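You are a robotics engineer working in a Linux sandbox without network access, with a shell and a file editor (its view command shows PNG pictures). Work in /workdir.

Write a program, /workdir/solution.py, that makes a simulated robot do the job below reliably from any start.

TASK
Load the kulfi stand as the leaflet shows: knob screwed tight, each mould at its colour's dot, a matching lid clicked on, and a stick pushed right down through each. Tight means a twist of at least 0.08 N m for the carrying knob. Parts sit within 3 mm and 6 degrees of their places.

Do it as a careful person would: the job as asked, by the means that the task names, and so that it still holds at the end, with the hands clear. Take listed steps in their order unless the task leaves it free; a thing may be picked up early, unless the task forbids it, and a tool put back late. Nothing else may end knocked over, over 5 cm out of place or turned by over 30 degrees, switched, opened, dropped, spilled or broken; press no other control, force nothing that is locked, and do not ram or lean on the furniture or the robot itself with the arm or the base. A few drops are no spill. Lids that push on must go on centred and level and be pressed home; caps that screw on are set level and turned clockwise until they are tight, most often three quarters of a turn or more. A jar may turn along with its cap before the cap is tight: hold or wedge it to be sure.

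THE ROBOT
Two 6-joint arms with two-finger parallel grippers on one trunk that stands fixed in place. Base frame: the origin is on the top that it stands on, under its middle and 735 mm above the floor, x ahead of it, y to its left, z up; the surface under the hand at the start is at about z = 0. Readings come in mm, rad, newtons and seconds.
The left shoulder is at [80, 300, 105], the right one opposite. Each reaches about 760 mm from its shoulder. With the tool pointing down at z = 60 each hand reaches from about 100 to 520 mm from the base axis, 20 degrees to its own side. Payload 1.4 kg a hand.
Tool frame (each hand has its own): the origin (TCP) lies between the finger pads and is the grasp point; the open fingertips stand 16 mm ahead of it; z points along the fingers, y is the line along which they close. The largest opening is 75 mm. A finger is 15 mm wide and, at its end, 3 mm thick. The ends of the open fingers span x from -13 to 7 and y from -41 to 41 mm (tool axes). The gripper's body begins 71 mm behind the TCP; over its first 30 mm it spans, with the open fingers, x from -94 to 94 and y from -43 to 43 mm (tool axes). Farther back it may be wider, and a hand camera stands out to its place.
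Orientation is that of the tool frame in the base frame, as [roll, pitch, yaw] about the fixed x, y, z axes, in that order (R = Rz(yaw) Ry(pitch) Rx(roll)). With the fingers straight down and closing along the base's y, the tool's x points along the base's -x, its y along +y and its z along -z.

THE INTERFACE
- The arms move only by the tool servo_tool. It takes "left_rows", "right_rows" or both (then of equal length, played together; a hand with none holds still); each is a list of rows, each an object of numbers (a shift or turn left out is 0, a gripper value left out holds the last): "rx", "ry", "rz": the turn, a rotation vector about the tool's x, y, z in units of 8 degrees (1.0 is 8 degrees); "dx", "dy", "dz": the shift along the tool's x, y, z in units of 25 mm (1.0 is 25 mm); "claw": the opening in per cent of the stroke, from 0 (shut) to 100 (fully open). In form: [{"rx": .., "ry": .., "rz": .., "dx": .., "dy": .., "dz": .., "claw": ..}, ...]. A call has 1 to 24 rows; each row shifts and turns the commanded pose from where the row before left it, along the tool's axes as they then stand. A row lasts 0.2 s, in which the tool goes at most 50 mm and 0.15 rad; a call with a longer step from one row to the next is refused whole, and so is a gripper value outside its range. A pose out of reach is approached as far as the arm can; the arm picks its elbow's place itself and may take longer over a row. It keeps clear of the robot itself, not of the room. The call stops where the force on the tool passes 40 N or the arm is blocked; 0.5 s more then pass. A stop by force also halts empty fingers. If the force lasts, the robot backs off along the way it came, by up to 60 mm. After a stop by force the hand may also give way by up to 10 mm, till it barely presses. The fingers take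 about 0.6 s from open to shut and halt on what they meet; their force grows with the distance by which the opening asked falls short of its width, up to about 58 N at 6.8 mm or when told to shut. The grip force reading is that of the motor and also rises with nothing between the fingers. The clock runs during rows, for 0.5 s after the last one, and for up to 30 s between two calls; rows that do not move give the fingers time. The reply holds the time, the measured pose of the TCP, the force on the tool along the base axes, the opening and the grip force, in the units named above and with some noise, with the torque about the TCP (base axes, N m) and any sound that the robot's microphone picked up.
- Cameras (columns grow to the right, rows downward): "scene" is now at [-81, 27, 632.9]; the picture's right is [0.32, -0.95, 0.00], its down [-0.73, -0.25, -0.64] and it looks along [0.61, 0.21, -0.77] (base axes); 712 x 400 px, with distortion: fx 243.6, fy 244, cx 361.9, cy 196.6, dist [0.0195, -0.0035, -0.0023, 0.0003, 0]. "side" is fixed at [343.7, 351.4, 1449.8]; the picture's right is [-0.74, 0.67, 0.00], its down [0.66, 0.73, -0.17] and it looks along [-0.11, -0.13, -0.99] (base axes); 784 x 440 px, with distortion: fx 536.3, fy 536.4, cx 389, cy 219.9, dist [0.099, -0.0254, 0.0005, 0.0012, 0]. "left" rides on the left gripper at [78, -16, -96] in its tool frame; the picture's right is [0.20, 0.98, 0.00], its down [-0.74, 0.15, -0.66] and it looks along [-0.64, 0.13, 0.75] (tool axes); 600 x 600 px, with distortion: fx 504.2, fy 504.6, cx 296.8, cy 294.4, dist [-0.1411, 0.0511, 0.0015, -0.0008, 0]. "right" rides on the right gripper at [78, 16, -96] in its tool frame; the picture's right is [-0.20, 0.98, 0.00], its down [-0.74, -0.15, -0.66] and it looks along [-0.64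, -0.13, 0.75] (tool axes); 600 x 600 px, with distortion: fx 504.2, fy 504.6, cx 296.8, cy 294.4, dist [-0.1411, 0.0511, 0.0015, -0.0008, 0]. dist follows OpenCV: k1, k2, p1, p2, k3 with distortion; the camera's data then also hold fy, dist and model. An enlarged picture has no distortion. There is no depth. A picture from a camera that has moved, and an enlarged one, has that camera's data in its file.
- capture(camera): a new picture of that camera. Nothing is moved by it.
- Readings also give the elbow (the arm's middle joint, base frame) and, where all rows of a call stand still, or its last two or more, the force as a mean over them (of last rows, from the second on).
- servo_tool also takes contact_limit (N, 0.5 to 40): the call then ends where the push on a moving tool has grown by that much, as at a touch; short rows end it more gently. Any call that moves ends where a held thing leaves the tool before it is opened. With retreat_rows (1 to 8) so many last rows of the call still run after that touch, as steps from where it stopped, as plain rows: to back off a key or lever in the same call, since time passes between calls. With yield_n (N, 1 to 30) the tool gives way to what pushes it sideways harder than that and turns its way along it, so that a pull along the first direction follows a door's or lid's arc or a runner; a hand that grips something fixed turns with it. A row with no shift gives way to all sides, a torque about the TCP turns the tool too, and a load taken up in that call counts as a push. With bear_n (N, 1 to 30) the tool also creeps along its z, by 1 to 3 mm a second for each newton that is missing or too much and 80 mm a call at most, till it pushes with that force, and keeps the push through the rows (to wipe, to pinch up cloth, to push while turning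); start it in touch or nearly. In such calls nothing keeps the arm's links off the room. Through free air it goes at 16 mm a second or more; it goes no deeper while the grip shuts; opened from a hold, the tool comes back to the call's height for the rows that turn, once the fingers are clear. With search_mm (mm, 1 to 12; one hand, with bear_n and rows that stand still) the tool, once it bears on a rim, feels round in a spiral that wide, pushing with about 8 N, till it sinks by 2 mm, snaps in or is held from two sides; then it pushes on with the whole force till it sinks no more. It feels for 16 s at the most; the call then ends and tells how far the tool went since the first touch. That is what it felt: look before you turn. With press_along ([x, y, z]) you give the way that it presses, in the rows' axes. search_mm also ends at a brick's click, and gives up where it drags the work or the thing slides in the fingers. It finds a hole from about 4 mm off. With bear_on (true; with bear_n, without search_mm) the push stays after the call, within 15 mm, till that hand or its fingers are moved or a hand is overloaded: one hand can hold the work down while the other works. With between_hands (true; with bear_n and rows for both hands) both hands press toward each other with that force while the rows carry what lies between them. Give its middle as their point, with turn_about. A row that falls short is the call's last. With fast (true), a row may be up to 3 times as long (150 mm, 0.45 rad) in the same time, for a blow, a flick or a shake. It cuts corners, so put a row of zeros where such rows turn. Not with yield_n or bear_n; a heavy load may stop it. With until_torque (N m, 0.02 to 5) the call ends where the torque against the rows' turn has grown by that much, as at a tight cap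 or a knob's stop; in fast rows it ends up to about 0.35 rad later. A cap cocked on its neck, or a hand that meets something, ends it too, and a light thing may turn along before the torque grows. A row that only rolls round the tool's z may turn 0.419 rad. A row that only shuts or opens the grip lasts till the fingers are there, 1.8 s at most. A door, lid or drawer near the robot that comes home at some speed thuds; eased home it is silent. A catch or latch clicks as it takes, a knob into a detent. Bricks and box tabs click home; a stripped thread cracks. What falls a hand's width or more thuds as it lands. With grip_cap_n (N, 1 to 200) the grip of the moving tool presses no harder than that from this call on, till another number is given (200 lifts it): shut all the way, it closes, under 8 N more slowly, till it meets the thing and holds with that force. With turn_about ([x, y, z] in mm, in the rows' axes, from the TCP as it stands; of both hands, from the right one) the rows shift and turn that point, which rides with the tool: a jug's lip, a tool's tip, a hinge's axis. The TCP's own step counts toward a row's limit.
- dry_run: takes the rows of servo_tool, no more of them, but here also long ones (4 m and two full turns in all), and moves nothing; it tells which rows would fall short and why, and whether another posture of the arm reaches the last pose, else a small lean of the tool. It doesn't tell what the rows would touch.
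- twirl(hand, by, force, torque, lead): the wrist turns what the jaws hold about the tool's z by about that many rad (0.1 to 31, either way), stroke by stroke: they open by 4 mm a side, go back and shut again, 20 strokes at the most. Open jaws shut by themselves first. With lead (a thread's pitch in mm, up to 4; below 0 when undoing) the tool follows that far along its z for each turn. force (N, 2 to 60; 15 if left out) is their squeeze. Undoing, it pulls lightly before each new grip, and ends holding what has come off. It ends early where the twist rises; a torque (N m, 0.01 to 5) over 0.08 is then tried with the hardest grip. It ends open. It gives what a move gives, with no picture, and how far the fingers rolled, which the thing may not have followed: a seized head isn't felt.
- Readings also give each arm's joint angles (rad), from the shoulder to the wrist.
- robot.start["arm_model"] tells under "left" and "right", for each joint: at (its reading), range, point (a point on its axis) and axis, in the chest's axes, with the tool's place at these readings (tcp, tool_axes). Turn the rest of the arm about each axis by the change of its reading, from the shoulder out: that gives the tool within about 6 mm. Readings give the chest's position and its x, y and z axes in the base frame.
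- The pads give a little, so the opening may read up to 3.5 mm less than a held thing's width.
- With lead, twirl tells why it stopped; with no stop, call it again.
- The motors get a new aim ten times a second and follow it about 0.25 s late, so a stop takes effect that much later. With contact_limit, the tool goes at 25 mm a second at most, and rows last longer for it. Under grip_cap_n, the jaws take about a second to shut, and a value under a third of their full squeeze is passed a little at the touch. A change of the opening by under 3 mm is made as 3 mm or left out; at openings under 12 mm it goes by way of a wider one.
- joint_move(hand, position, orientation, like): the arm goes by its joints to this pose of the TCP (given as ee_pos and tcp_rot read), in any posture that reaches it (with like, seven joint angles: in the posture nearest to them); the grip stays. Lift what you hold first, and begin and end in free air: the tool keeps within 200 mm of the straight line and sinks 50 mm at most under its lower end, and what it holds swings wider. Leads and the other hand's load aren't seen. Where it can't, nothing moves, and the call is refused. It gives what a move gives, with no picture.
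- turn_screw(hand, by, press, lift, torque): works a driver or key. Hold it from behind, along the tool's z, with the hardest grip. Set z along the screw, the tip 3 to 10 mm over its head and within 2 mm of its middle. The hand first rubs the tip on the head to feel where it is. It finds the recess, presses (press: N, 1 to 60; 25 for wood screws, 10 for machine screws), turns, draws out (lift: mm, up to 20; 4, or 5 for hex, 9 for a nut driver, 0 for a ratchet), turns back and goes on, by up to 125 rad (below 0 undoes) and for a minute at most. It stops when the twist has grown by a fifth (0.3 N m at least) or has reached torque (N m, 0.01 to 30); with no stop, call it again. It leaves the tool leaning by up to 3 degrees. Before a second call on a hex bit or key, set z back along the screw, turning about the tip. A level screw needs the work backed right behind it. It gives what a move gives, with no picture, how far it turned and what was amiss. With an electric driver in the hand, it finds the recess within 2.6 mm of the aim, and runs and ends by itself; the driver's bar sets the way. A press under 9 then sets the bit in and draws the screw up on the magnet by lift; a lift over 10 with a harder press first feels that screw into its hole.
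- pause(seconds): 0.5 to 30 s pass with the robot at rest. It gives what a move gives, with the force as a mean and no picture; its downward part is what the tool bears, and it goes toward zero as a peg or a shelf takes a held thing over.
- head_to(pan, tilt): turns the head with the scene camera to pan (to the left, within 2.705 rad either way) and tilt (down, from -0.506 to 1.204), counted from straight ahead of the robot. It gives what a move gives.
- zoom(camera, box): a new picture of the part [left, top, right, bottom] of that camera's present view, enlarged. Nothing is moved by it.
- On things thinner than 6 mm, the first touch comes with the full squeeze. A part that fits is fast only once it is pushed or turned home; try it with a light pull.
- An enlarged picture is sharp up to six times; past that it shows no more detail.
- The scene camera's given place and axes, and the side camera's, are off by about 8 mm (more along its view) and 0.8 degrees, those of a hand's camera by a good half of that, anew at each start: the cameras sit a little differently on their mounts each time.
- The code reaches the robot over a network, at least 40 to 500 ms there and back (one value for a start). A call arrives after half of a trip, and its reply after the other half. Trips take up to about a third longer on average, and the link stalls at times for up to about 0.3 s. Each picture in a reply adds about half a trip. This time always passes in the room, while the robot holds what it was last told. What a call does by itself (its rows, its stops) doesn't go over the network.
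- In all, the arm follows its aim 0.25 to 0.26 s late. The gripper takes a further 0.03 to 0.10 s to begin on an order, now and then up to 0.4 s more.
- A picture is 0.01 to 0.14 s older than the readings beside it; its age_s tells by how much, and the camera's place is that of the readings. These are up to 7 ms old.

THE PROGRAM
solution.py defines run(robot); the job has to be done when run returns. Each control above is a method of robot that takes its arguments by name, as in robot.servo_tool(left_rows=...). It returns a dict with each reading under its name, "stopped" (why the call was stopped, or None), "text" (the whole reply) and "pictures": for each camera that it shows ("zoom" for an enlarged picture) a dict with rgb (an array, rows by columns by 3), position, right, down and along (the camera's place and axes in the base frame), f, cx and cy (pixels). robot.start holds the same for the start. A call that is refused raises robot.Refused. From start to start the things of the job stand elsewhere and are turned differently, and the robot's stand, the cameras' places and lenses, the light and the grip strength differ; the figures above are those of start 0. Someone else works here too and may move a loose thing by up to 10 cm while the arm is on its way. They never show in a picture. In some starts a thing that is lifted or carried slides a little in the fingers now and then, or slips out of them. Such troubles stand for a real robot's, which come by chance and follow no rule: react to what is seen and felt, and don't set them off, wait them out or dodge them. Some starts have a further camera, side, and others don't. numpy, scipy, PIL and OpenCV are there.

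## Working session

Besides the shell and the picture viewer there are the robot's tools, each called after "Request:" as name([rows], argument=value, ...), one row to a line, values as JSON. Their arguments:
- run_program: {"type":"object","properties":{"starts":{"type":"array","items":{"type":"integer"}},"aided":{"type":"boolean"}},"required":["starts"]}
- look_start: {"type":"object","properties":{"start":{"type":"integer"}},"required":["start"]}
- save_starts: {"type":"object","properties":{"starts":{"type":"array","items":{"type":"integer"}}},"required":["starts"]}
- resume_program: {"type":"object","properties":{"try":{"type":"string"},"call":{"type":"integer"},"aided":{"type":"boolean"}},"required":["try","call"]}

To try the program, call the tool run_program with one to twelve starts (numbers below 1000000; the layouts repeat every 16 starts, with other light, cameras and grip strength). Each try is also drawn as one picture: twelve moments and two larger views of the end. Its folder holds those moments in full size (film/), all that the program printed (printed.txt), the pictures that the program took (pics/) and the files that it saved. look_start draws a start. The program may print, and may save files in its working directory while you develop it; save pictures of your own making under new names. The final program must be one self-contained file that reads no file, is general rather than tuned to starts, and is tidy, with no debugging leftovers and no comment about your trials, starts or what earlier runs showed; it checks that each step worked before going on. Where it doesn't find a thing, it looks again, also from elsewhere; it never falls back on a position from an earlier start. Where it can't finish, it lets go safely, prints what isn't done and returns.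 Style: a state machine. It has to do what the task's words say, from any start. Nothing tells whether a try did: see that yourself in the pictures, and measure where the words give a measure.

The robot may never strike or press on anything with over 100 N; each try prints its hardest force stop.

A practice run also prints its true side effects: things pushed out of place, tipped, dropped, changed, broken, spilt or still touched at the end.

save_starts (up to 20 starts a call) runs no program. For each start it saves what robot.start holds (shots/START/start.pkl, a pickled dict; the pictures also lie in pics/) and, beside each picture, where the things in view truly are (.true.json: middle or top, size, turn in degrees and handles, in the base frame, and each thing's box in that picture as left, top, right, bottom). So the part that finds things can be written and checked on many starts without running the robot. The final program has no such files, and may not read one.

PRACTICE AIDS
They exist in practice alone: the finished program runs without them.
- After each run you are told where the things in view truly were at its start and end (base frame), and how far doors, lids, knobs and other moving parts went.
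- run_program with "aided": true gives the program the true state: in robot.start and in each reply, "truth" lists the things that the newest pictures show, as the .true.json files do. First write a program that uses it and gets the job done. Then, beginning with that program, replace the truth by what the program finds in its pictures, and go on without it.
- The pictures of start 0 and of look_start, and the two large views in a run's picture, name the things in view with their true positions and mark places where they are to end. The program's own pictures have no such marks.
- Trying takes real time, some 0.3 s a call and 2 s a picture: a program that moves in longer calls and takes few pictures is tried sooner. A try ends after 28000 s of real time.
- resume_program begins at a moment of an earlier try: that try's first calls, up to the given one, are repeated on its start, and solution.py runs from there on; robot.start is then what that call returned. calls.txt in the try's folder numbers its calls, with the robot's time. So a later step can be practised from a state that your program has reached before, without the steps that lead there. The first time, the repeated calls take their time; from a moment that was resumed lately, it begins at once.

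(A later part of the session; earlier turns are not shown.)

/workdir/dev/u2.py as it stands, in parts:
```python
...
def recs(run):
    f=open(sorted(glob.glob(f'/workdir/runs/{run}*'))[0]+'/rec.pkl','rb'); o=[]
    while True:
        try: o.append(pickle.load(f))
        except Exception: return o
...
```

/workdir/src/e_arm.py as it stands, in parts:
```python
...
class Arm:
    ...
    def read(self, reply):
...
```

```bash
cd /workdir && awk -F'|' '$1>=80' runs/014_start2/log.txt | grep -v settle | cut -c1-260 | head -120
```

```text
80|131    servo r 1  [281.4, -194.7, 163.0] F [-0.8, -0.6, -0.1] T [-0.01, 0.02, 0.03] o 28.0 31.2  
80|131      truth carrying knob (281.0, -192.0, 162.0) 0 -96.0
81|132    servo r 1  [282.3, -193.8, 161.9] F [-3.0, -1.3, -2.8] T [-0.03, 0.04, 0.02] o 28.0 30.9  
82|132    servo r 1  [282.2, -194.1, 162.0] F [-1.6, -1.0, -1.0] T [-0.04, 0.03, 0.05] o 28.0 30.6  
83|133    servo r 1  [284.2, -193.0, 162.0] F [-0.3, 0.1, 1.5] T [-0.07, 0.04, 0.0] o 28.0 31.0  
83|133      truth carrying knob (284.0, -191.0, 161.0) 0 -96.0
84|134    servo r 1  [284.0, -193.5, 161.8] F [1.3, -0.1, 1.0] T [0.01, 0.06, 0.06] o 28.0 30.4  
84|134      truth carrying knob (283.0, -191.0, 161.0) 0 -96.0
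85|135    servo r 1  [283.9, -193.5, 161.8] F [0.4, -0.3, 0.8] T [-0.01, 0.01, 0.0] o 28.0 31.2  
86|135 see knob True sup 0.86 [ 285.04 -187.66  144.82] lean 0.42 d [-0.24 -0.52 -0.35]
86|135 hold [-1.78 -0.05 -1.42] [  0.26  -0.26 -57.29]
87|136    servo r 3 {'contact_limit': 22} [283.8, -192.9, 156.8] F [2.0, 2.4, 2.3] T [-0.16, 0.04, 0.04] o 28.0 30.6  
87|136      truth carrying knob (283.0, -191.0, 156.0) 0 -96.0
88|136 see knob True sup 0.86 [ 285.27 -186.78  139.89] lean 0.1 d [-0.08 -0.31 -0.29]
88|136 hold [-1.77 -0.05 -1.44] [  0.26  -0.26 -57.29]
89|167    servo r 1 {'contact_limit': 22} [283.6, -192.1, 153.7] F [-2.9, -2.7, 0.2] T [0.03, 0.0, 0.09] o 28.0 30.9  
89|167      truth carrying knob (283.0, -190.0, 153.0) 0 -97.0
90|167 see knob True sup 0.86 [ 284.5  -185.95  136.85] lean 0.51 d [-0.54 -0.24 -0.28]
90|167 hold [-1.81 -0.06 -1.45] [ -0.54  -0.27 -57.29]
91|171    servo r 17 {'until_torque': 0.25} [284.0, -190.8, 151.8] F [0.4, 0.4, 1.6] T [-0.04, -0.35, 0.06] o 28.0 30.2  
91|171      truth carrying knob (283.0, -190.0, 153.0) 0 161.0
91|171 stroke 102.89 103.53
92|172    servo r 1  [284.0, -190.9, 151.7] F [2.2, 1.3, 3.9] T [0.06, 0.07, 0.05] o 44.0 0.0  
93|178    servo r 24  [285.1, -193.5, 150.0] F [5.2, 5.5, 3.2] T [-0.14, 0.04, -0.11] o 44.0 0.1  
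94|179    servo r 2  [284.4, -193.4, 150.6] F [2.3, 0.5, 0.5] T [0.04, -0.01, -0.06] o 44.0 0.1  
95|179 see knob True sup 0.9 [ 284.74 -185.98  136.51] lean 0.31 d [-0.16  1.24 -0.  ]
96|180    servo r 1  [285.3, -192.4, 153.1] F [2.9, 2.7, 0.9] T [-0.03, 0.06, 0.07] o 44.0 0.1  
97|181    servo r 1  [285.4, -191.6, 154.7] F [0.4, -0.8, -1.7] T [-0.03, -0.08, -0.01] o 44.0 0.1  
98|182    servo r 1 {'grip_cap_n': 25} [285.7, -192.0, 155.5] F [1.0, 0.7, 0.0] T [-0.08, -0.06, -0.01] o 28.6 21.5  
99|188    servo r 24 {'until_torque': 0.25} [284.4, -191.6, 153.3] F [3.8, 2.5, 1.4] T [-0.22, 0.16, 0.13] o 28.4 20.8  
99|188      truth carrying knob (283.0, -190.0, 152.0) 0 4.0
100|189    servo r 1 {'until_torque': 0.25} [284.3, -191.5, 153.2] F [3.0, 2.7, 0.9] T [-0.26, 0.25, 0.04] o 28.4 21.2  
100|189      truth carrying knob (283.0, -190.0, 152.0) 0 0.0
100|189 stroke 161.19 161.57
101|190    servo r 1  [284.0, -191.2, 153.2] F [1.0, 0.6, 0.0] T [-0.06, -0.02, 0.04] o 44.4 0.0  
102|196    servo r 24  [286.3, -191.0, 155.1] F [5.5, 4.3, 3.6] T [-0.15, 0.05, -0.13] o 44.4 0.0  
103|196    servo r 2  [285.1, -191.2, 155.4] F [3.3, 1.7, 1.4] T [-0.02, 0.06, -0.03] o 44.4 0.2  
104|196 see knob True sup 0.89 [ 285.   -185.61  135.95] lean 0.25 d [ 0.23  0.36 -0.57]
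105|197    servo r 1  [284.8, -190.8, 155.4] F [1.1, 0.6, 0.5] T [-0.03, 0.0, -0.06] o 44.4 0.0  
106|198    servo r 1  [285.2, -191.4, 155.1] F [-1.9, -1.4, 0.0] T [0.01, 0.02, -0.07] o 44.4 0.1  
107|200    servo r 1 {'grip_cap_n': 25} [285.7, -191.0, 155.1] F [-0.2, 0.8, -0.4] T [0.06, -0.03, -0.01] o 28.0 25.2  
108|206    servo r 24 {'until_torque': 0.25} [284.4, -191.8, 153.2] F [2.4, -0.5, 2.1] T [0.15, 0.03, 0.09] o 28.0 25.2  
108|206      truth carrying knob (283.0, -190.0, 152.0) 0 -155.0
109|206    servo r 2 {'until_torque': 0.25} [284.3, -191.6, 153.1] F [2.2, 0.5, 2.2] T [0.11, -0.01, 0.07] o 27.9 25.4  
109|206      truth carrying knob (283.0, -190.0, 152.0) 0 -165.0
109|206 stroke 164.83 165.46
110|207    servo r 1  [284.2, -191.5, 152.8] F [-0.3, -0.5, -0.9] T [-0.07, 0.04, 0.03] o 44.0 0.0  
111|213    servo r 24  [285.7, -191.3, 153.7] F [2.6, 1.2, 2.4] T [-0.09, 0.01, -0.1] o 44.0 0.0  
112|214    servo r 2  [285.7, -191.4, 153.8] F [3.0, 0.0, 2.5] T [0.07, 0.02, -0.08] o 44.0 0.1  
113|214 see knob True sup 0.89 [ 284.8  -185.45  135.54] lean 0.28 d [-0.18  0.17 -0.41]
114|215    servo r 1  [285.0, -190.8, 154.3] F [-0.5, -2.0, -1.6] T [0.01, 0.01, 0.0] o 44.0 0.0  
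115|216    servo r 1 {'grip_cap_n': 25} [285.4, -190.4, 154.1] F [-1.8, -1.2, -0.3] T [-0.02, -0.09, 0.02] o 28.4 21.6  
116|222    servo r 24 {'until_torque': 0.25} [284.7, -192.2, 152.3] F [-2.3, 0.6, -0.7] T [-0.12, -0.04, -0.08] o 28.4 20.9  
116|222      truth carrying knob (283.0, -190.0, 152.0) 0 40.0
117|223    servo r 2 {'until_torque': 0.25} [284.4, -191.9, 152.2] F [4.9, 1.8, 4.0] T [-0.08, 0.09, 0.06] o 28.4 21.0  
117|223      truth carrying knob (283.0, -190.0, 151.0) 0 30.0
117|223 stroke 165.15 165.71
118|224    servo r 1  [284.4, -191.9, 152.1] F [1.4, 1.1, 0.6] T [-0.12, 0.03, 0.05] o 44.4 0.1  
119|229    servo r 24  [286.1, -189.8, 152.4] F [-1.7, -2.3, -2.7] T [-0.02, -0.16, 0.03] o 44.4 0.0  
120|230    servo r 2  [286.1, -190.0, 153.2] F [2.7, 1.0, 1.4] T [-0.05, 0.01, -0.06] o 44.4 0.0  
121|230 see knob True sup 0.88 [ 284.83 -185.07  135.23] lean 0.16 d [ 0.01  0.35 -0.31]
122|231    servo r 1  [283.6, -189.8, 154.4] F [-0.9, -2.4, -1.2] T [0.08, -0.02, 0.03] o 44.4 0.0  
123|232    servo r 1  [285.9, -190.4, 153.4] F [-0.8, -0.5, -0.7] T [0.02, -0.05, 0.02] o 44.4 0.0  
124|233    servo r 1  [285.0, -190.6, 153.9] F [2.2, 2.5, 1.2] T [0.02, 0.03, -0.04] o 44.4 0.1  
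125|234    servo r 1 {'grip_cap_n': 25} [285.4, -190.8, 153.8] F [-0.7, -0.4, 0.2] T [0.05, -0.03, 0.03] o 27.9 25.5  
126|240    servo r 24 {'until_torque': 0.25} [284.7, -192.3, 151.7] F [0.0, 0.8, 0.5] T [-0.17, 0.07, 0.08] o 27.9 24.8  
126|240      truth carrying knob (283.0, -190.0, 151.0) 0 -126.0
127|241    servo r 2 {'until_torque': 0.25} [284.3, -192.1, 151.6] F [3.3, -0.2, 0.7] T [0.01, 0.15, 0.05] o 27.9 25.1  
127|241      truth carrying knob (283.0, -190.0, 151.0) 0 -136.0
127|241 stroke 165.16 165.76
128|242    servo r 1  [284.0, -191.6, 151.7] F [-0.2, -0.8, -0.3] T [-0.05, -0.04, 0.09] o 43.8 0.1  
129|248    servo r 24  [285.9, -190.9, 152.9] F [2.3, 2.5, 1.7] T [-0.02, -0.01, -0.08] o 43.8 0.1  
130|249    servo r 2  [287.1, -191.4, 153.0] F [1.8, -0.4, 2.2] T [0.01, 0.0, -0.06] o 43.8 0.0  
131|249 see knob True sup 0.91 [ 285.01 -185.26  134.5 ] lean 0.21 d [ 0.18 -0.18 -0.72]
132|250    servo r 1  [284.3, -190.5, 153.6] F [-0.9, -1.8, -0.9] T [0.07, -0.02, 0.03] o 43.8 0.1  
133|250    servo r 1  [285.3, -191.4, 152.4] F [-4.9, -2.6, -1.3] T [0.0, 0.07, -0.08] o 43.8 0.1  
134|252    servo r 1 {'grip_cap_n': 25} [285.1, -191.4, 152.3] F [-4.5, -3.0, 0.7] T [-0.07, -0.08, -0.06] o 28.1 25.5  
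135|258    servo r 24 {'until_torque': 0.25} [284.2, -192.0, 150.5] F [3.8, 3.1, 3.0] T [-0.29, -0.05, 0.16] o 28.1 25.6  
135|258      truth carrying knob (283.0, -190.0, 151.0) 0 70.0
136|258    servo r 2 {'until_torque': 0.25} [283.9, -191.7, 150.4] F [3.4, 1.3, 2.1] T [-0.03, 0.05, 0.11] o 28.1 25.4  
136|258      truth carrying knob (283.0, -190.0, 151.0) 0 60.0
136|258 stroke 165.31 165.49
137|259    servo r 1  [283.8, -191.4, 150.5] F [0.2, 0.1, -0.8] T [-0.04, -0.03, 0.01] o 44.1 0.1  
138|265    servo r 24  [284.8, -190.6, 152.2] F [1.9, -0.1, 2.0] T [0.04, 0.03, -0.02] o 44.1 0.0  
139|266    servo r 2  [284.4, -190.7, 151.7] F [-1.9, -3.7, -3.2] T [0.04, -0.03, -0.01] o 44.1 0.1  
140|266 see knob True sup 0.86 [ 284.29 -185.29  134.31] lean 0.32 d [-0.68 -0.01 -0.19]
141|267    servo r 1  [285.1, -190.6, 152.8] F [-1.8, -2.0, -1.7] T [0.07, 0.01, -0.03] o 44.1 0.0  
142|267    servo r 1  [284.9, -190.5, 153.0] F [-0.4, -2.1, 0.4] T [0.14, 0.09, 0.08] o 44.1 0.1  
143|269    servo r 1 {'grip_cap_n': 25} [285.1, -189.9, 153.3] F [0.0, -1.7, 1.3] T [-0.02, 0.12, 0.02] o 27.9 25.3  
144|275    servo r 24 {'until_torque': 0.25} [284.4, -192.1, 151.4] F [0.2, -0.4, -1.0] T [0.09, 0.09, 0.09] o 27.9 24.5  
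144|275      truth carrying knob (283.0, -190.0, 150.0) 0 -96.0
145|276    servo r 2 {'until_torque': 0.25} [284.1, -192.6, 151.4] F [1.2, -0.1, 1.1] T [0.03, -0.08, 0.02] o 27.9 24.3  
145|276      truth carrying knob (283.0, -190.0, 150.0) 0 -106.0
145|276 stroke 165.44 165.7
146|277    servo r 1  [283.5, -191.9, 151.4] F [1.5, 0.4, 0.7] T [-0.05, 0.02, 0.0] o 43.8 0.0  
147|282    servo r 24  [285.4, -190.0, 152.3] F [4.4, 1.1, 1.6] T [0.05, -0.05, -0.03] o 43.8 0.1  
148|283    servo r 2  [285.9, -189.6, 152.2] F [2.8, 1.3, 2.3] T [-0.05, 0.0, -0.07] o 43.8 0.1  
149|283 see knob True sup 0.88 [ 284.73 -185.04  133.6 ] lean 0.17 d [ 0.42  0.21 -0.71]
150|284    servo r 1  [286.0, -190.0, 152.4] F [0.2, 1.9, -0.7] T [0.03, -0.02, -0.02] o 43.8 0.0  
151|285    servo r 1  [284.3, -190.9, 152.4] F [-3.2, -2.7, -3.0] T [-0.03, -0.17, 0.1] o 43.8 0.0  
152|285    servo r 1  [284.5, -191.8, 152.5] F [-2.1, -1.2, -1.2] T [0.01, -0.05, -0.03] o 43.8 0.2  
153|286    servo r 1  [285.7, -191.2, 152.3] F [1.9, 4.1, 1.6] T [-0.02, 0.04, -0.09] o 43.8 0.1  
154|288    servo r 1 {'grip_cap_n': 25} [285.8, -191.5, 152.3] F [0.9, 1.8, 0.9] T [0.03, -0.07, -0.04] o 28.4 21.7  
155|293    servo r 24 {'until_torque': 0.25} [284.2, -191.8, 150.5] F [3.8, 2.9, 3.5] T [-0.17, -0.04, 0.1] o 28.4 21.2  
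155|293      truth carrying knob (283.0, -190.0, 150.0) 0 100.0
156|294    servo r 2 {'until_torque': 0.25} [284.0, -191.5, 150.2] F [4.5, 1.6, 3.5] T [-0.12, 0.33, 0.07] o 28.4 21.2  
156|294      truth carrying knob (283.0, -190.0, 150.0) 0 90.0
156|294 stroke 164.26 165.04
157|296    servo r 1  [283.8, -191.4, 150.1] F [0.2, 0.0, -0.2] T [0.01, 0.03, 0.01] o 44.4 0.0  
158|302    servo r 24  [285.4, -190.3, 151.3] F [1.9, 0.8, 0.2] T [0.03, -0.07, -0.1] o 44.4 0.0  
159|302    servo r 2  [286.0, -190.7, 150.3] F [1.6, 1.6, 3.0] T [-0.01, 0.08, -0.08] o 44.4 0.0  
160|302 see knob True sup 0.91 [ 284.45 -185.08  133.29] lean 0.23 d [-0.28 -0.01 -0.31]
161|303    servo r 1  [284.4, -190.3, 151.0] F [1.7, 0.1, 0.7] T [0.05, 0.03, -0.01] o 44.4 0.0  
162|304    servo r 1  [284.6, -190.2, 151.9] F [-0.4, -1.4, -1.6] T [0.05, -0.03, 0.04] o 44.4 0.1  
163|305    servo r 1  [285.0, -191.0, 151.6] F [0.5, -0.2, -0.3] T [0.01, -0.01, 0.02] o 44.4 0.1  
164|306    servo r 1 {'grip_cap_n': 25} [285.5, -191.3, 151.9] F [1.2, 0.7, 0.8] T [0.01, 0.04, 0.01] o 28.0 25.0  
165|312    servo r 24 {'until_torque': 0.25} [283.4, -191.3, 149.9] F [7.3, 0.5, 1.0] T [0.11, 0.01, 0.14] o 27.9 24.6  
165|312      truth carrying knob (283.0, -190.0, 149.0) 0 -71.0
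166|313    servo r 1 {'until_torque': 0.25} [283.6, -191.6, 149.9] F [6.3, 1.7, 3.1] T [0.01, 0.0, 0.08] o 27.9 24.8  
166|313      truth carrying knob (283.0, -190.0, 149.0) 0 -74.0
```

```bash
cd /workdir && awk -F'|' '$1>=166' runs/014_start2/log.txt | grep -v settle | grep -E "until_torque|truth|stroke|see|pause|END" | cut -c1-260 | tail -62; tail -30 runs/014_start2/printed.txt; ls runs/014_start2
```

```text
166|313    servo r 1 {'until_torque': 0.25} [283.6, -191.6, 149.9] F [6.3, 1.7, 3.1] T [0.01, 0.0, 0.08] o 27.9 24.8  
166|313      truth carrying knob (283.0, -190.0, 149.0) 0 -74.0
166|313 stroke 164.28 164.58
167|315      truth carrying knob (283.0, -190.0, 149.0) 0 -75.0
170|321 see knob True sup 0.87 [ 284.86 -185.27  132.96] lean 0.18 d [ 0.4  -0.22 -0.32]
173|329    servo r 24 {'until_torque': 0.25} [284.0, -191.7, 149.7] F [6.4, 2.5, 1.7] T [0.15, 0.05, 0.07] o 28.4 20.8  
173|329      truth carrying knob (283.0, -190.0, 149.0) 0 126.0
174|330    servo r 1 {'until_torque': 0.25} [283.9, -191.8, 149.5] F [-0.2, 0.9, 0.3] T [-0.06, 0.01, 0.07] o 28.4 20.5  
174|330      truth carrying knob (283.0, -190.0, 149.0) 0 122.0
174|330 stroke 163.84 164.6
178|337 see knob True sup 0.91 [ 284.91 -185.43  132.52] lean 0.18 d [ 0.04 -0.15 -0.44]
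181|345    servo r 24 {'until_torque': 0.25} [284.0, -191.5, 149.3] F [2.9, 1.4, 0.6] T [-0.04, -0.24, 0.07] o 28.1 25.1  
181|345      truth carrying knob (283.0, -190.0, 148.0) 0 -39.0
182|346    servo r 1 {'until_torque': 0.25} [284.1, -191.3, 149.2] F [4.4, 1.8, 3.5] T [0.08, -0.04, 0.07] o 28.1 25.1  
182|346      truth carrying knob (283.0, -190.0, 148.0) 0 -42.0
182|346 stroke 164.48 164.94
186|353 see knob True sup 0.89 [ 284.49 -185.01  131.82] lean 0.21 d [-0.4   0.43 -0.7 ]
188|361    servo r 24 {'until_torque': 0.25} [284.4, -192.3, 149.6] F [7.1, 4.3, 5.0] T [-0.38, 0.28, 0.0] o 28.3 25.1  
188|361      truth carrying knob (283.0, -190.0, 148.0) 0 158.0
189|362    servo r 1 {'until_torque': 0.25} [284.2, -192.1, 149.5] F [5.0, 0.5, 3.5] T [-0.02, 0.11, 0.09] o 28.3 24.8  
189|362      truth carrying knob (283.0, -190.0, 148.0) 0 154.0
189|362 stroke 164.44 164.68
193|369 see knob True sup 0.86 [ 284.82 -184.79  131.52] lean 0.21 d [ 0.32  0.22 -0.3 ]
196|377    servo r 24 {'until_torque': 0.25} [283.8, -191.7, 148.4] F [5.2, 0.9, 3.5] T [0.08, 0.07, 0.1] o 28.1 24.5  
196|377      truth carrying knob (283.0, -190.0, 147.0) 0 -1.0
197|378    servo r 2 {'until_torque': 0.25} [283.5, -191.9, 148.1] F [-3.4, -2.0, 0.1] T [-0.05, -0.02, 0.14] o 28.1 25.1  
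197|378      truth carrying knob (283.0, -190.0, 147.0) 0 -11.0
197|378 stroke 164.75 165.6
201|386 see knob True sup 0.92 [ 284.2  -184.93  130.82] lean 0.22 d [-0.6  -0.15 -0.7 ]
206|394    servo r 24 {'until_torque': 0.25} [283.7, -192.0, 148.0] F [-0.6, 0.0, 0.5] T [-0.1, 0.04, -0.07] o 27.7 23.8 stopped in row 16 (right hand): the torque grew by the amount asked; t stopped in row 16 (right hand): the torque grew by the amount asked;
206|394      truth carrying knob (283.0, -190.0, 147.0) 0 -95.0
206|394 stroke 93.03 165.53
207|396    pause r 0 {'seconds': 1} [283.7, -191.9, 148.0] F [0.3, -0.1, 0.2] T [-0.01, 0.02, 0.04] o 27.6 23.1  
207|396      truth carrying knob (283.0, -190.0, 147.0) 0 -96.0
210|400 see knob True sup 0.91 [ 284.7  -185.06  130.82] lean 0.2 d [ 0.48 -0.12 -0.  ]
214|405    servo r 24 {'until_torque': 0.25} [285.8, -192.2, 149.8] F [0.2, 1.3, 1.0] T [-0.06, -0.28, 0.08] o 27.7 24.8 stopped in row 3 (right hand): the torque grew by the amount asked; th stopped in row 3 (right hand): the torque grew by the amount asked; 
214|405      truth carrying knob (283.0, -189.0, 147.0) 0 -96.0
214|405 stroke 10.6 170.0
215|406    pause r 0 {'seconds': 1} [285.8, -192.1, 149.7] F [0.8, 0.1, 1.0] T [0.0, 0.0, 0.04] o 27.7 23.9  
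218|409 see knob True sup 0.9 [ 284.03 -185.19  131.62] lean 0.22 d [-0.75 -0.15  0.8 ]
224|415    servo r 24 {'until_torque': 0.25} [285.2, -190.0, 150.5] F [1.2, 1.5, 0.1] T [-0.17, 0.17, -0.08] o 28.8 23.3 stopped in row 3 (right hand): the torque grew by the amount asked; th stopped in row 3 (right hand): the torque grew by the amount asked; 
224|415      truth carrying knob (283.0, -189.0, 147.0) 0 -94.0
224|415 stroke 2.03 170.0
225|416    pause r 0 {'seconds': 1} [285.2, -190.1, 150.5] F [0.8, 2.4, 0.9] T [-0.13, 0.09, -0.03] o 28.8 22.5  
228|418 see knob True sup 0.85 [ 284.95 -185.55  130.77] lean 0.15 d [ 0.98 -0.35 -0.85]
231|421 END real 249.79 cpu 35.52
calls.txt
film
film.png
log.txt
pics
printed.txt
rec.pkl
sight.pkl
solution.py
```

```bash
cd /workdir && cat > /tmp/t.py <<'E'
exec(open('/workdir/dev/u2.py').read().split("if __name__")[0])
R=recs('014')
for n in (197,206,207,214,224):
    name,kw,r=R[n]
    print(n,name,'\n'.join(l for l in r['text'].split('\n') if not l.startswith(('left','truth','chest','head'))))
    print([t for t in r['truth'] if 'knob' in t['name']])
E
python3 /tmp/t.py; cat dev/u2.py | head -30
```

```text
197 servo_tool time: 378.3
right_ee_pos: [283.5, -191.9, 148.1]
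right_tcp_rot: [-3.101, 0.035, 2.032]
right_ft_force: [-3.4, -2.0, 0.1]
right_wrist_torque: [-0.05, -0.02, 0.14]
right_opening: 28.1
right_grasp_force: 25.1
right_joint angles: [0.302, -0.04, 0.0, 1.768, 1.447, 1.613, 1.415]
right_elbow: [69.1, -296.9, 368.9]
right joints allow a turn about the tool's z of: [0.524, -3.665]
[{'name': 'carrying knob', 'centre': [283.0, -190.0, 147.0], 'size': [30.0, 30.0, 34.0], 'yaw': -11.0, 'tilt': 0, 'foot_top_z': [130.0, 164.0]}]
206 servo_tool time: 394.1
right_ee_pos: [283.7, -192.0, 148.0]
right_tcp_rot: [-3.115, -0.026, -2.997]
right_ft_force: [-0.6, 0.0, 0.5]
right_wrist_torque: [-0.1, 0.04, -0.07]
right_opening: 27.7
right_grasp_force: 23.8
right_joint angles: [0.415, 0.103, 0.0, 1.632, 1.44, 1.588, 0.271]
right_elbow: [103.2, -281.1, 367.9]
right joints allow a turn about the tool's z of: [1.745, -2.443]
stopped in row 16 (right hand): the torque grew by the amount asked; the commanded pose is now the measured one
[{'name': 'carrying knob', 'centre': [283.0, -190.0, 147.0], 'size': [30.0, 30.0, 34.0], 'yaw': -95.0, 'tilt': 0, 'foot_top_z': [130.0, 164.0]}]
207 pause time: 395.6
right_ee_pos: [283.7, -191.9, 148.0]
right_tcp_rot: [-3.115, -0.026, -2.999]
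right_ft_force: [0.3, -0.1, 0.2]
right_mean force: [0.41, 0.07, 0.1]
right_wrist_torque: [-0.01, 0.02, 0.04]
right_opening: 27.6
right_grasp_force: 23.1
right_joint angles: [0.415, 0.103, 0.0, 1.632, 1.44, 1.59, 0.272]
right_elbow: [103.2, -281.1, 367.9]
[{'name': 'carrying knob', 'centre': [283.0, -190.0, 147.0], 'size': [30.0, 30.0, 34.0], 'yaw': -96.0, 'tilt': 0, 'foot_top_z': [130.0, 164.0]}]
214 servo_tool time: 404.9
right_ee_pos: [285.8, -192.2, 149.8]
right_tcp_rot: [3.124, -0.038, -1.435]
right_ft_force: [0.2, 1.3, 1.0]
right_wrist_torque: [-0.06, -0.28, 0.08]
right_opening: 27.7
right_grasp_force: 24.8
right_joint angles: [0.62, 0.012, 0.0, 1.723, 1.44, 1.597, -1.086]
right_elbow: [79.0, -285.9, 369.0]
right joints allow a turn about the tool's z of: [3.316, -0.873]
stopped in row 3 (right hand): the torque grew by the amount asked; the commanded pose is now the measured one
[{'name': 'carrying knob', 'centre': [283.0, -189.0, 147.0], 'size': [30.0, 30.0, 34.0], 'yaw': -96.0, 'tilt': 0, 'foot_top_z': [130.0, 164.0]}]
224 servo_tool time: 414.8
right_ee_pos: [285.2, -190.0, 150.5]
right_tcp_rot: [3.131, -0.018, -1.079]
right_ft_force: [1.2, 1.5, 0.1]
right_wrist_torque: [-0.17, 0.17, -0.08]
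right_opening: 28.8
right_grasp_force: 23.3
right_joint angles: [0.641, -0.059, 0.0, 1.785, 1.428, 1.587, -1.422]
right_elbow: [64.0, -297.1, 369.0]
right joints allow a turn about the tool's z of: [3.665, -0.524]
stopped in row 3 (right hand): the torque grew by the amount asked; the commanded pose is now the measured one
[{'name': 'carrying knob', 'centre': [283.0, -189.0, 147.0], 'size': [30.0, 30.0, 34.0], 'yaw': -94.0, 'tilt': 0, 'foot_top_z': [130.0, 164.0]}]
exec(open('/workdir/dev/t6.py').read().split('OUT=')[0])
def recs(run):
    f=open(sorted(glob.glob(f'/workdir/runs/{run}*'))[0]+'/rec.pkl','rb'); o=[]
    while True:
        try: o.append(pickle.load(f))
        except Exception: return o
if __name__=='__main__':
  for run in sys.argv[1:]:
    Rr=recs(run); rb=R(); rb.start=Rr[0][2]
    for h in ("right",):
        a=Arm(rb,h,None); p,F=a.pose; qprev=a.reading; print(run,h)
        for n,(name,kw,r) in enumerate(Rr):
            if name=='servo_tool' and h+'_rows' in kw:
                for row in kw[h+'_rows']:
                    p=p+F@np.array([row.get(k,0) for k in('dx','dy','dz')])*25; F=F@turn(np.array([row.get(k,0) for k in('rx','ry','rz')])*8*DEG)
                a.read(r); qc=a.chain.inverse(p,F)
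                print(n,'dq',np.round((a.reading-qprev)/DEG).astype(int),'lag',(qc-a.reading)/DEG,'mm',p-a.pose[0],'F',r[h+'_ft_force']); qprev=a.reading
```

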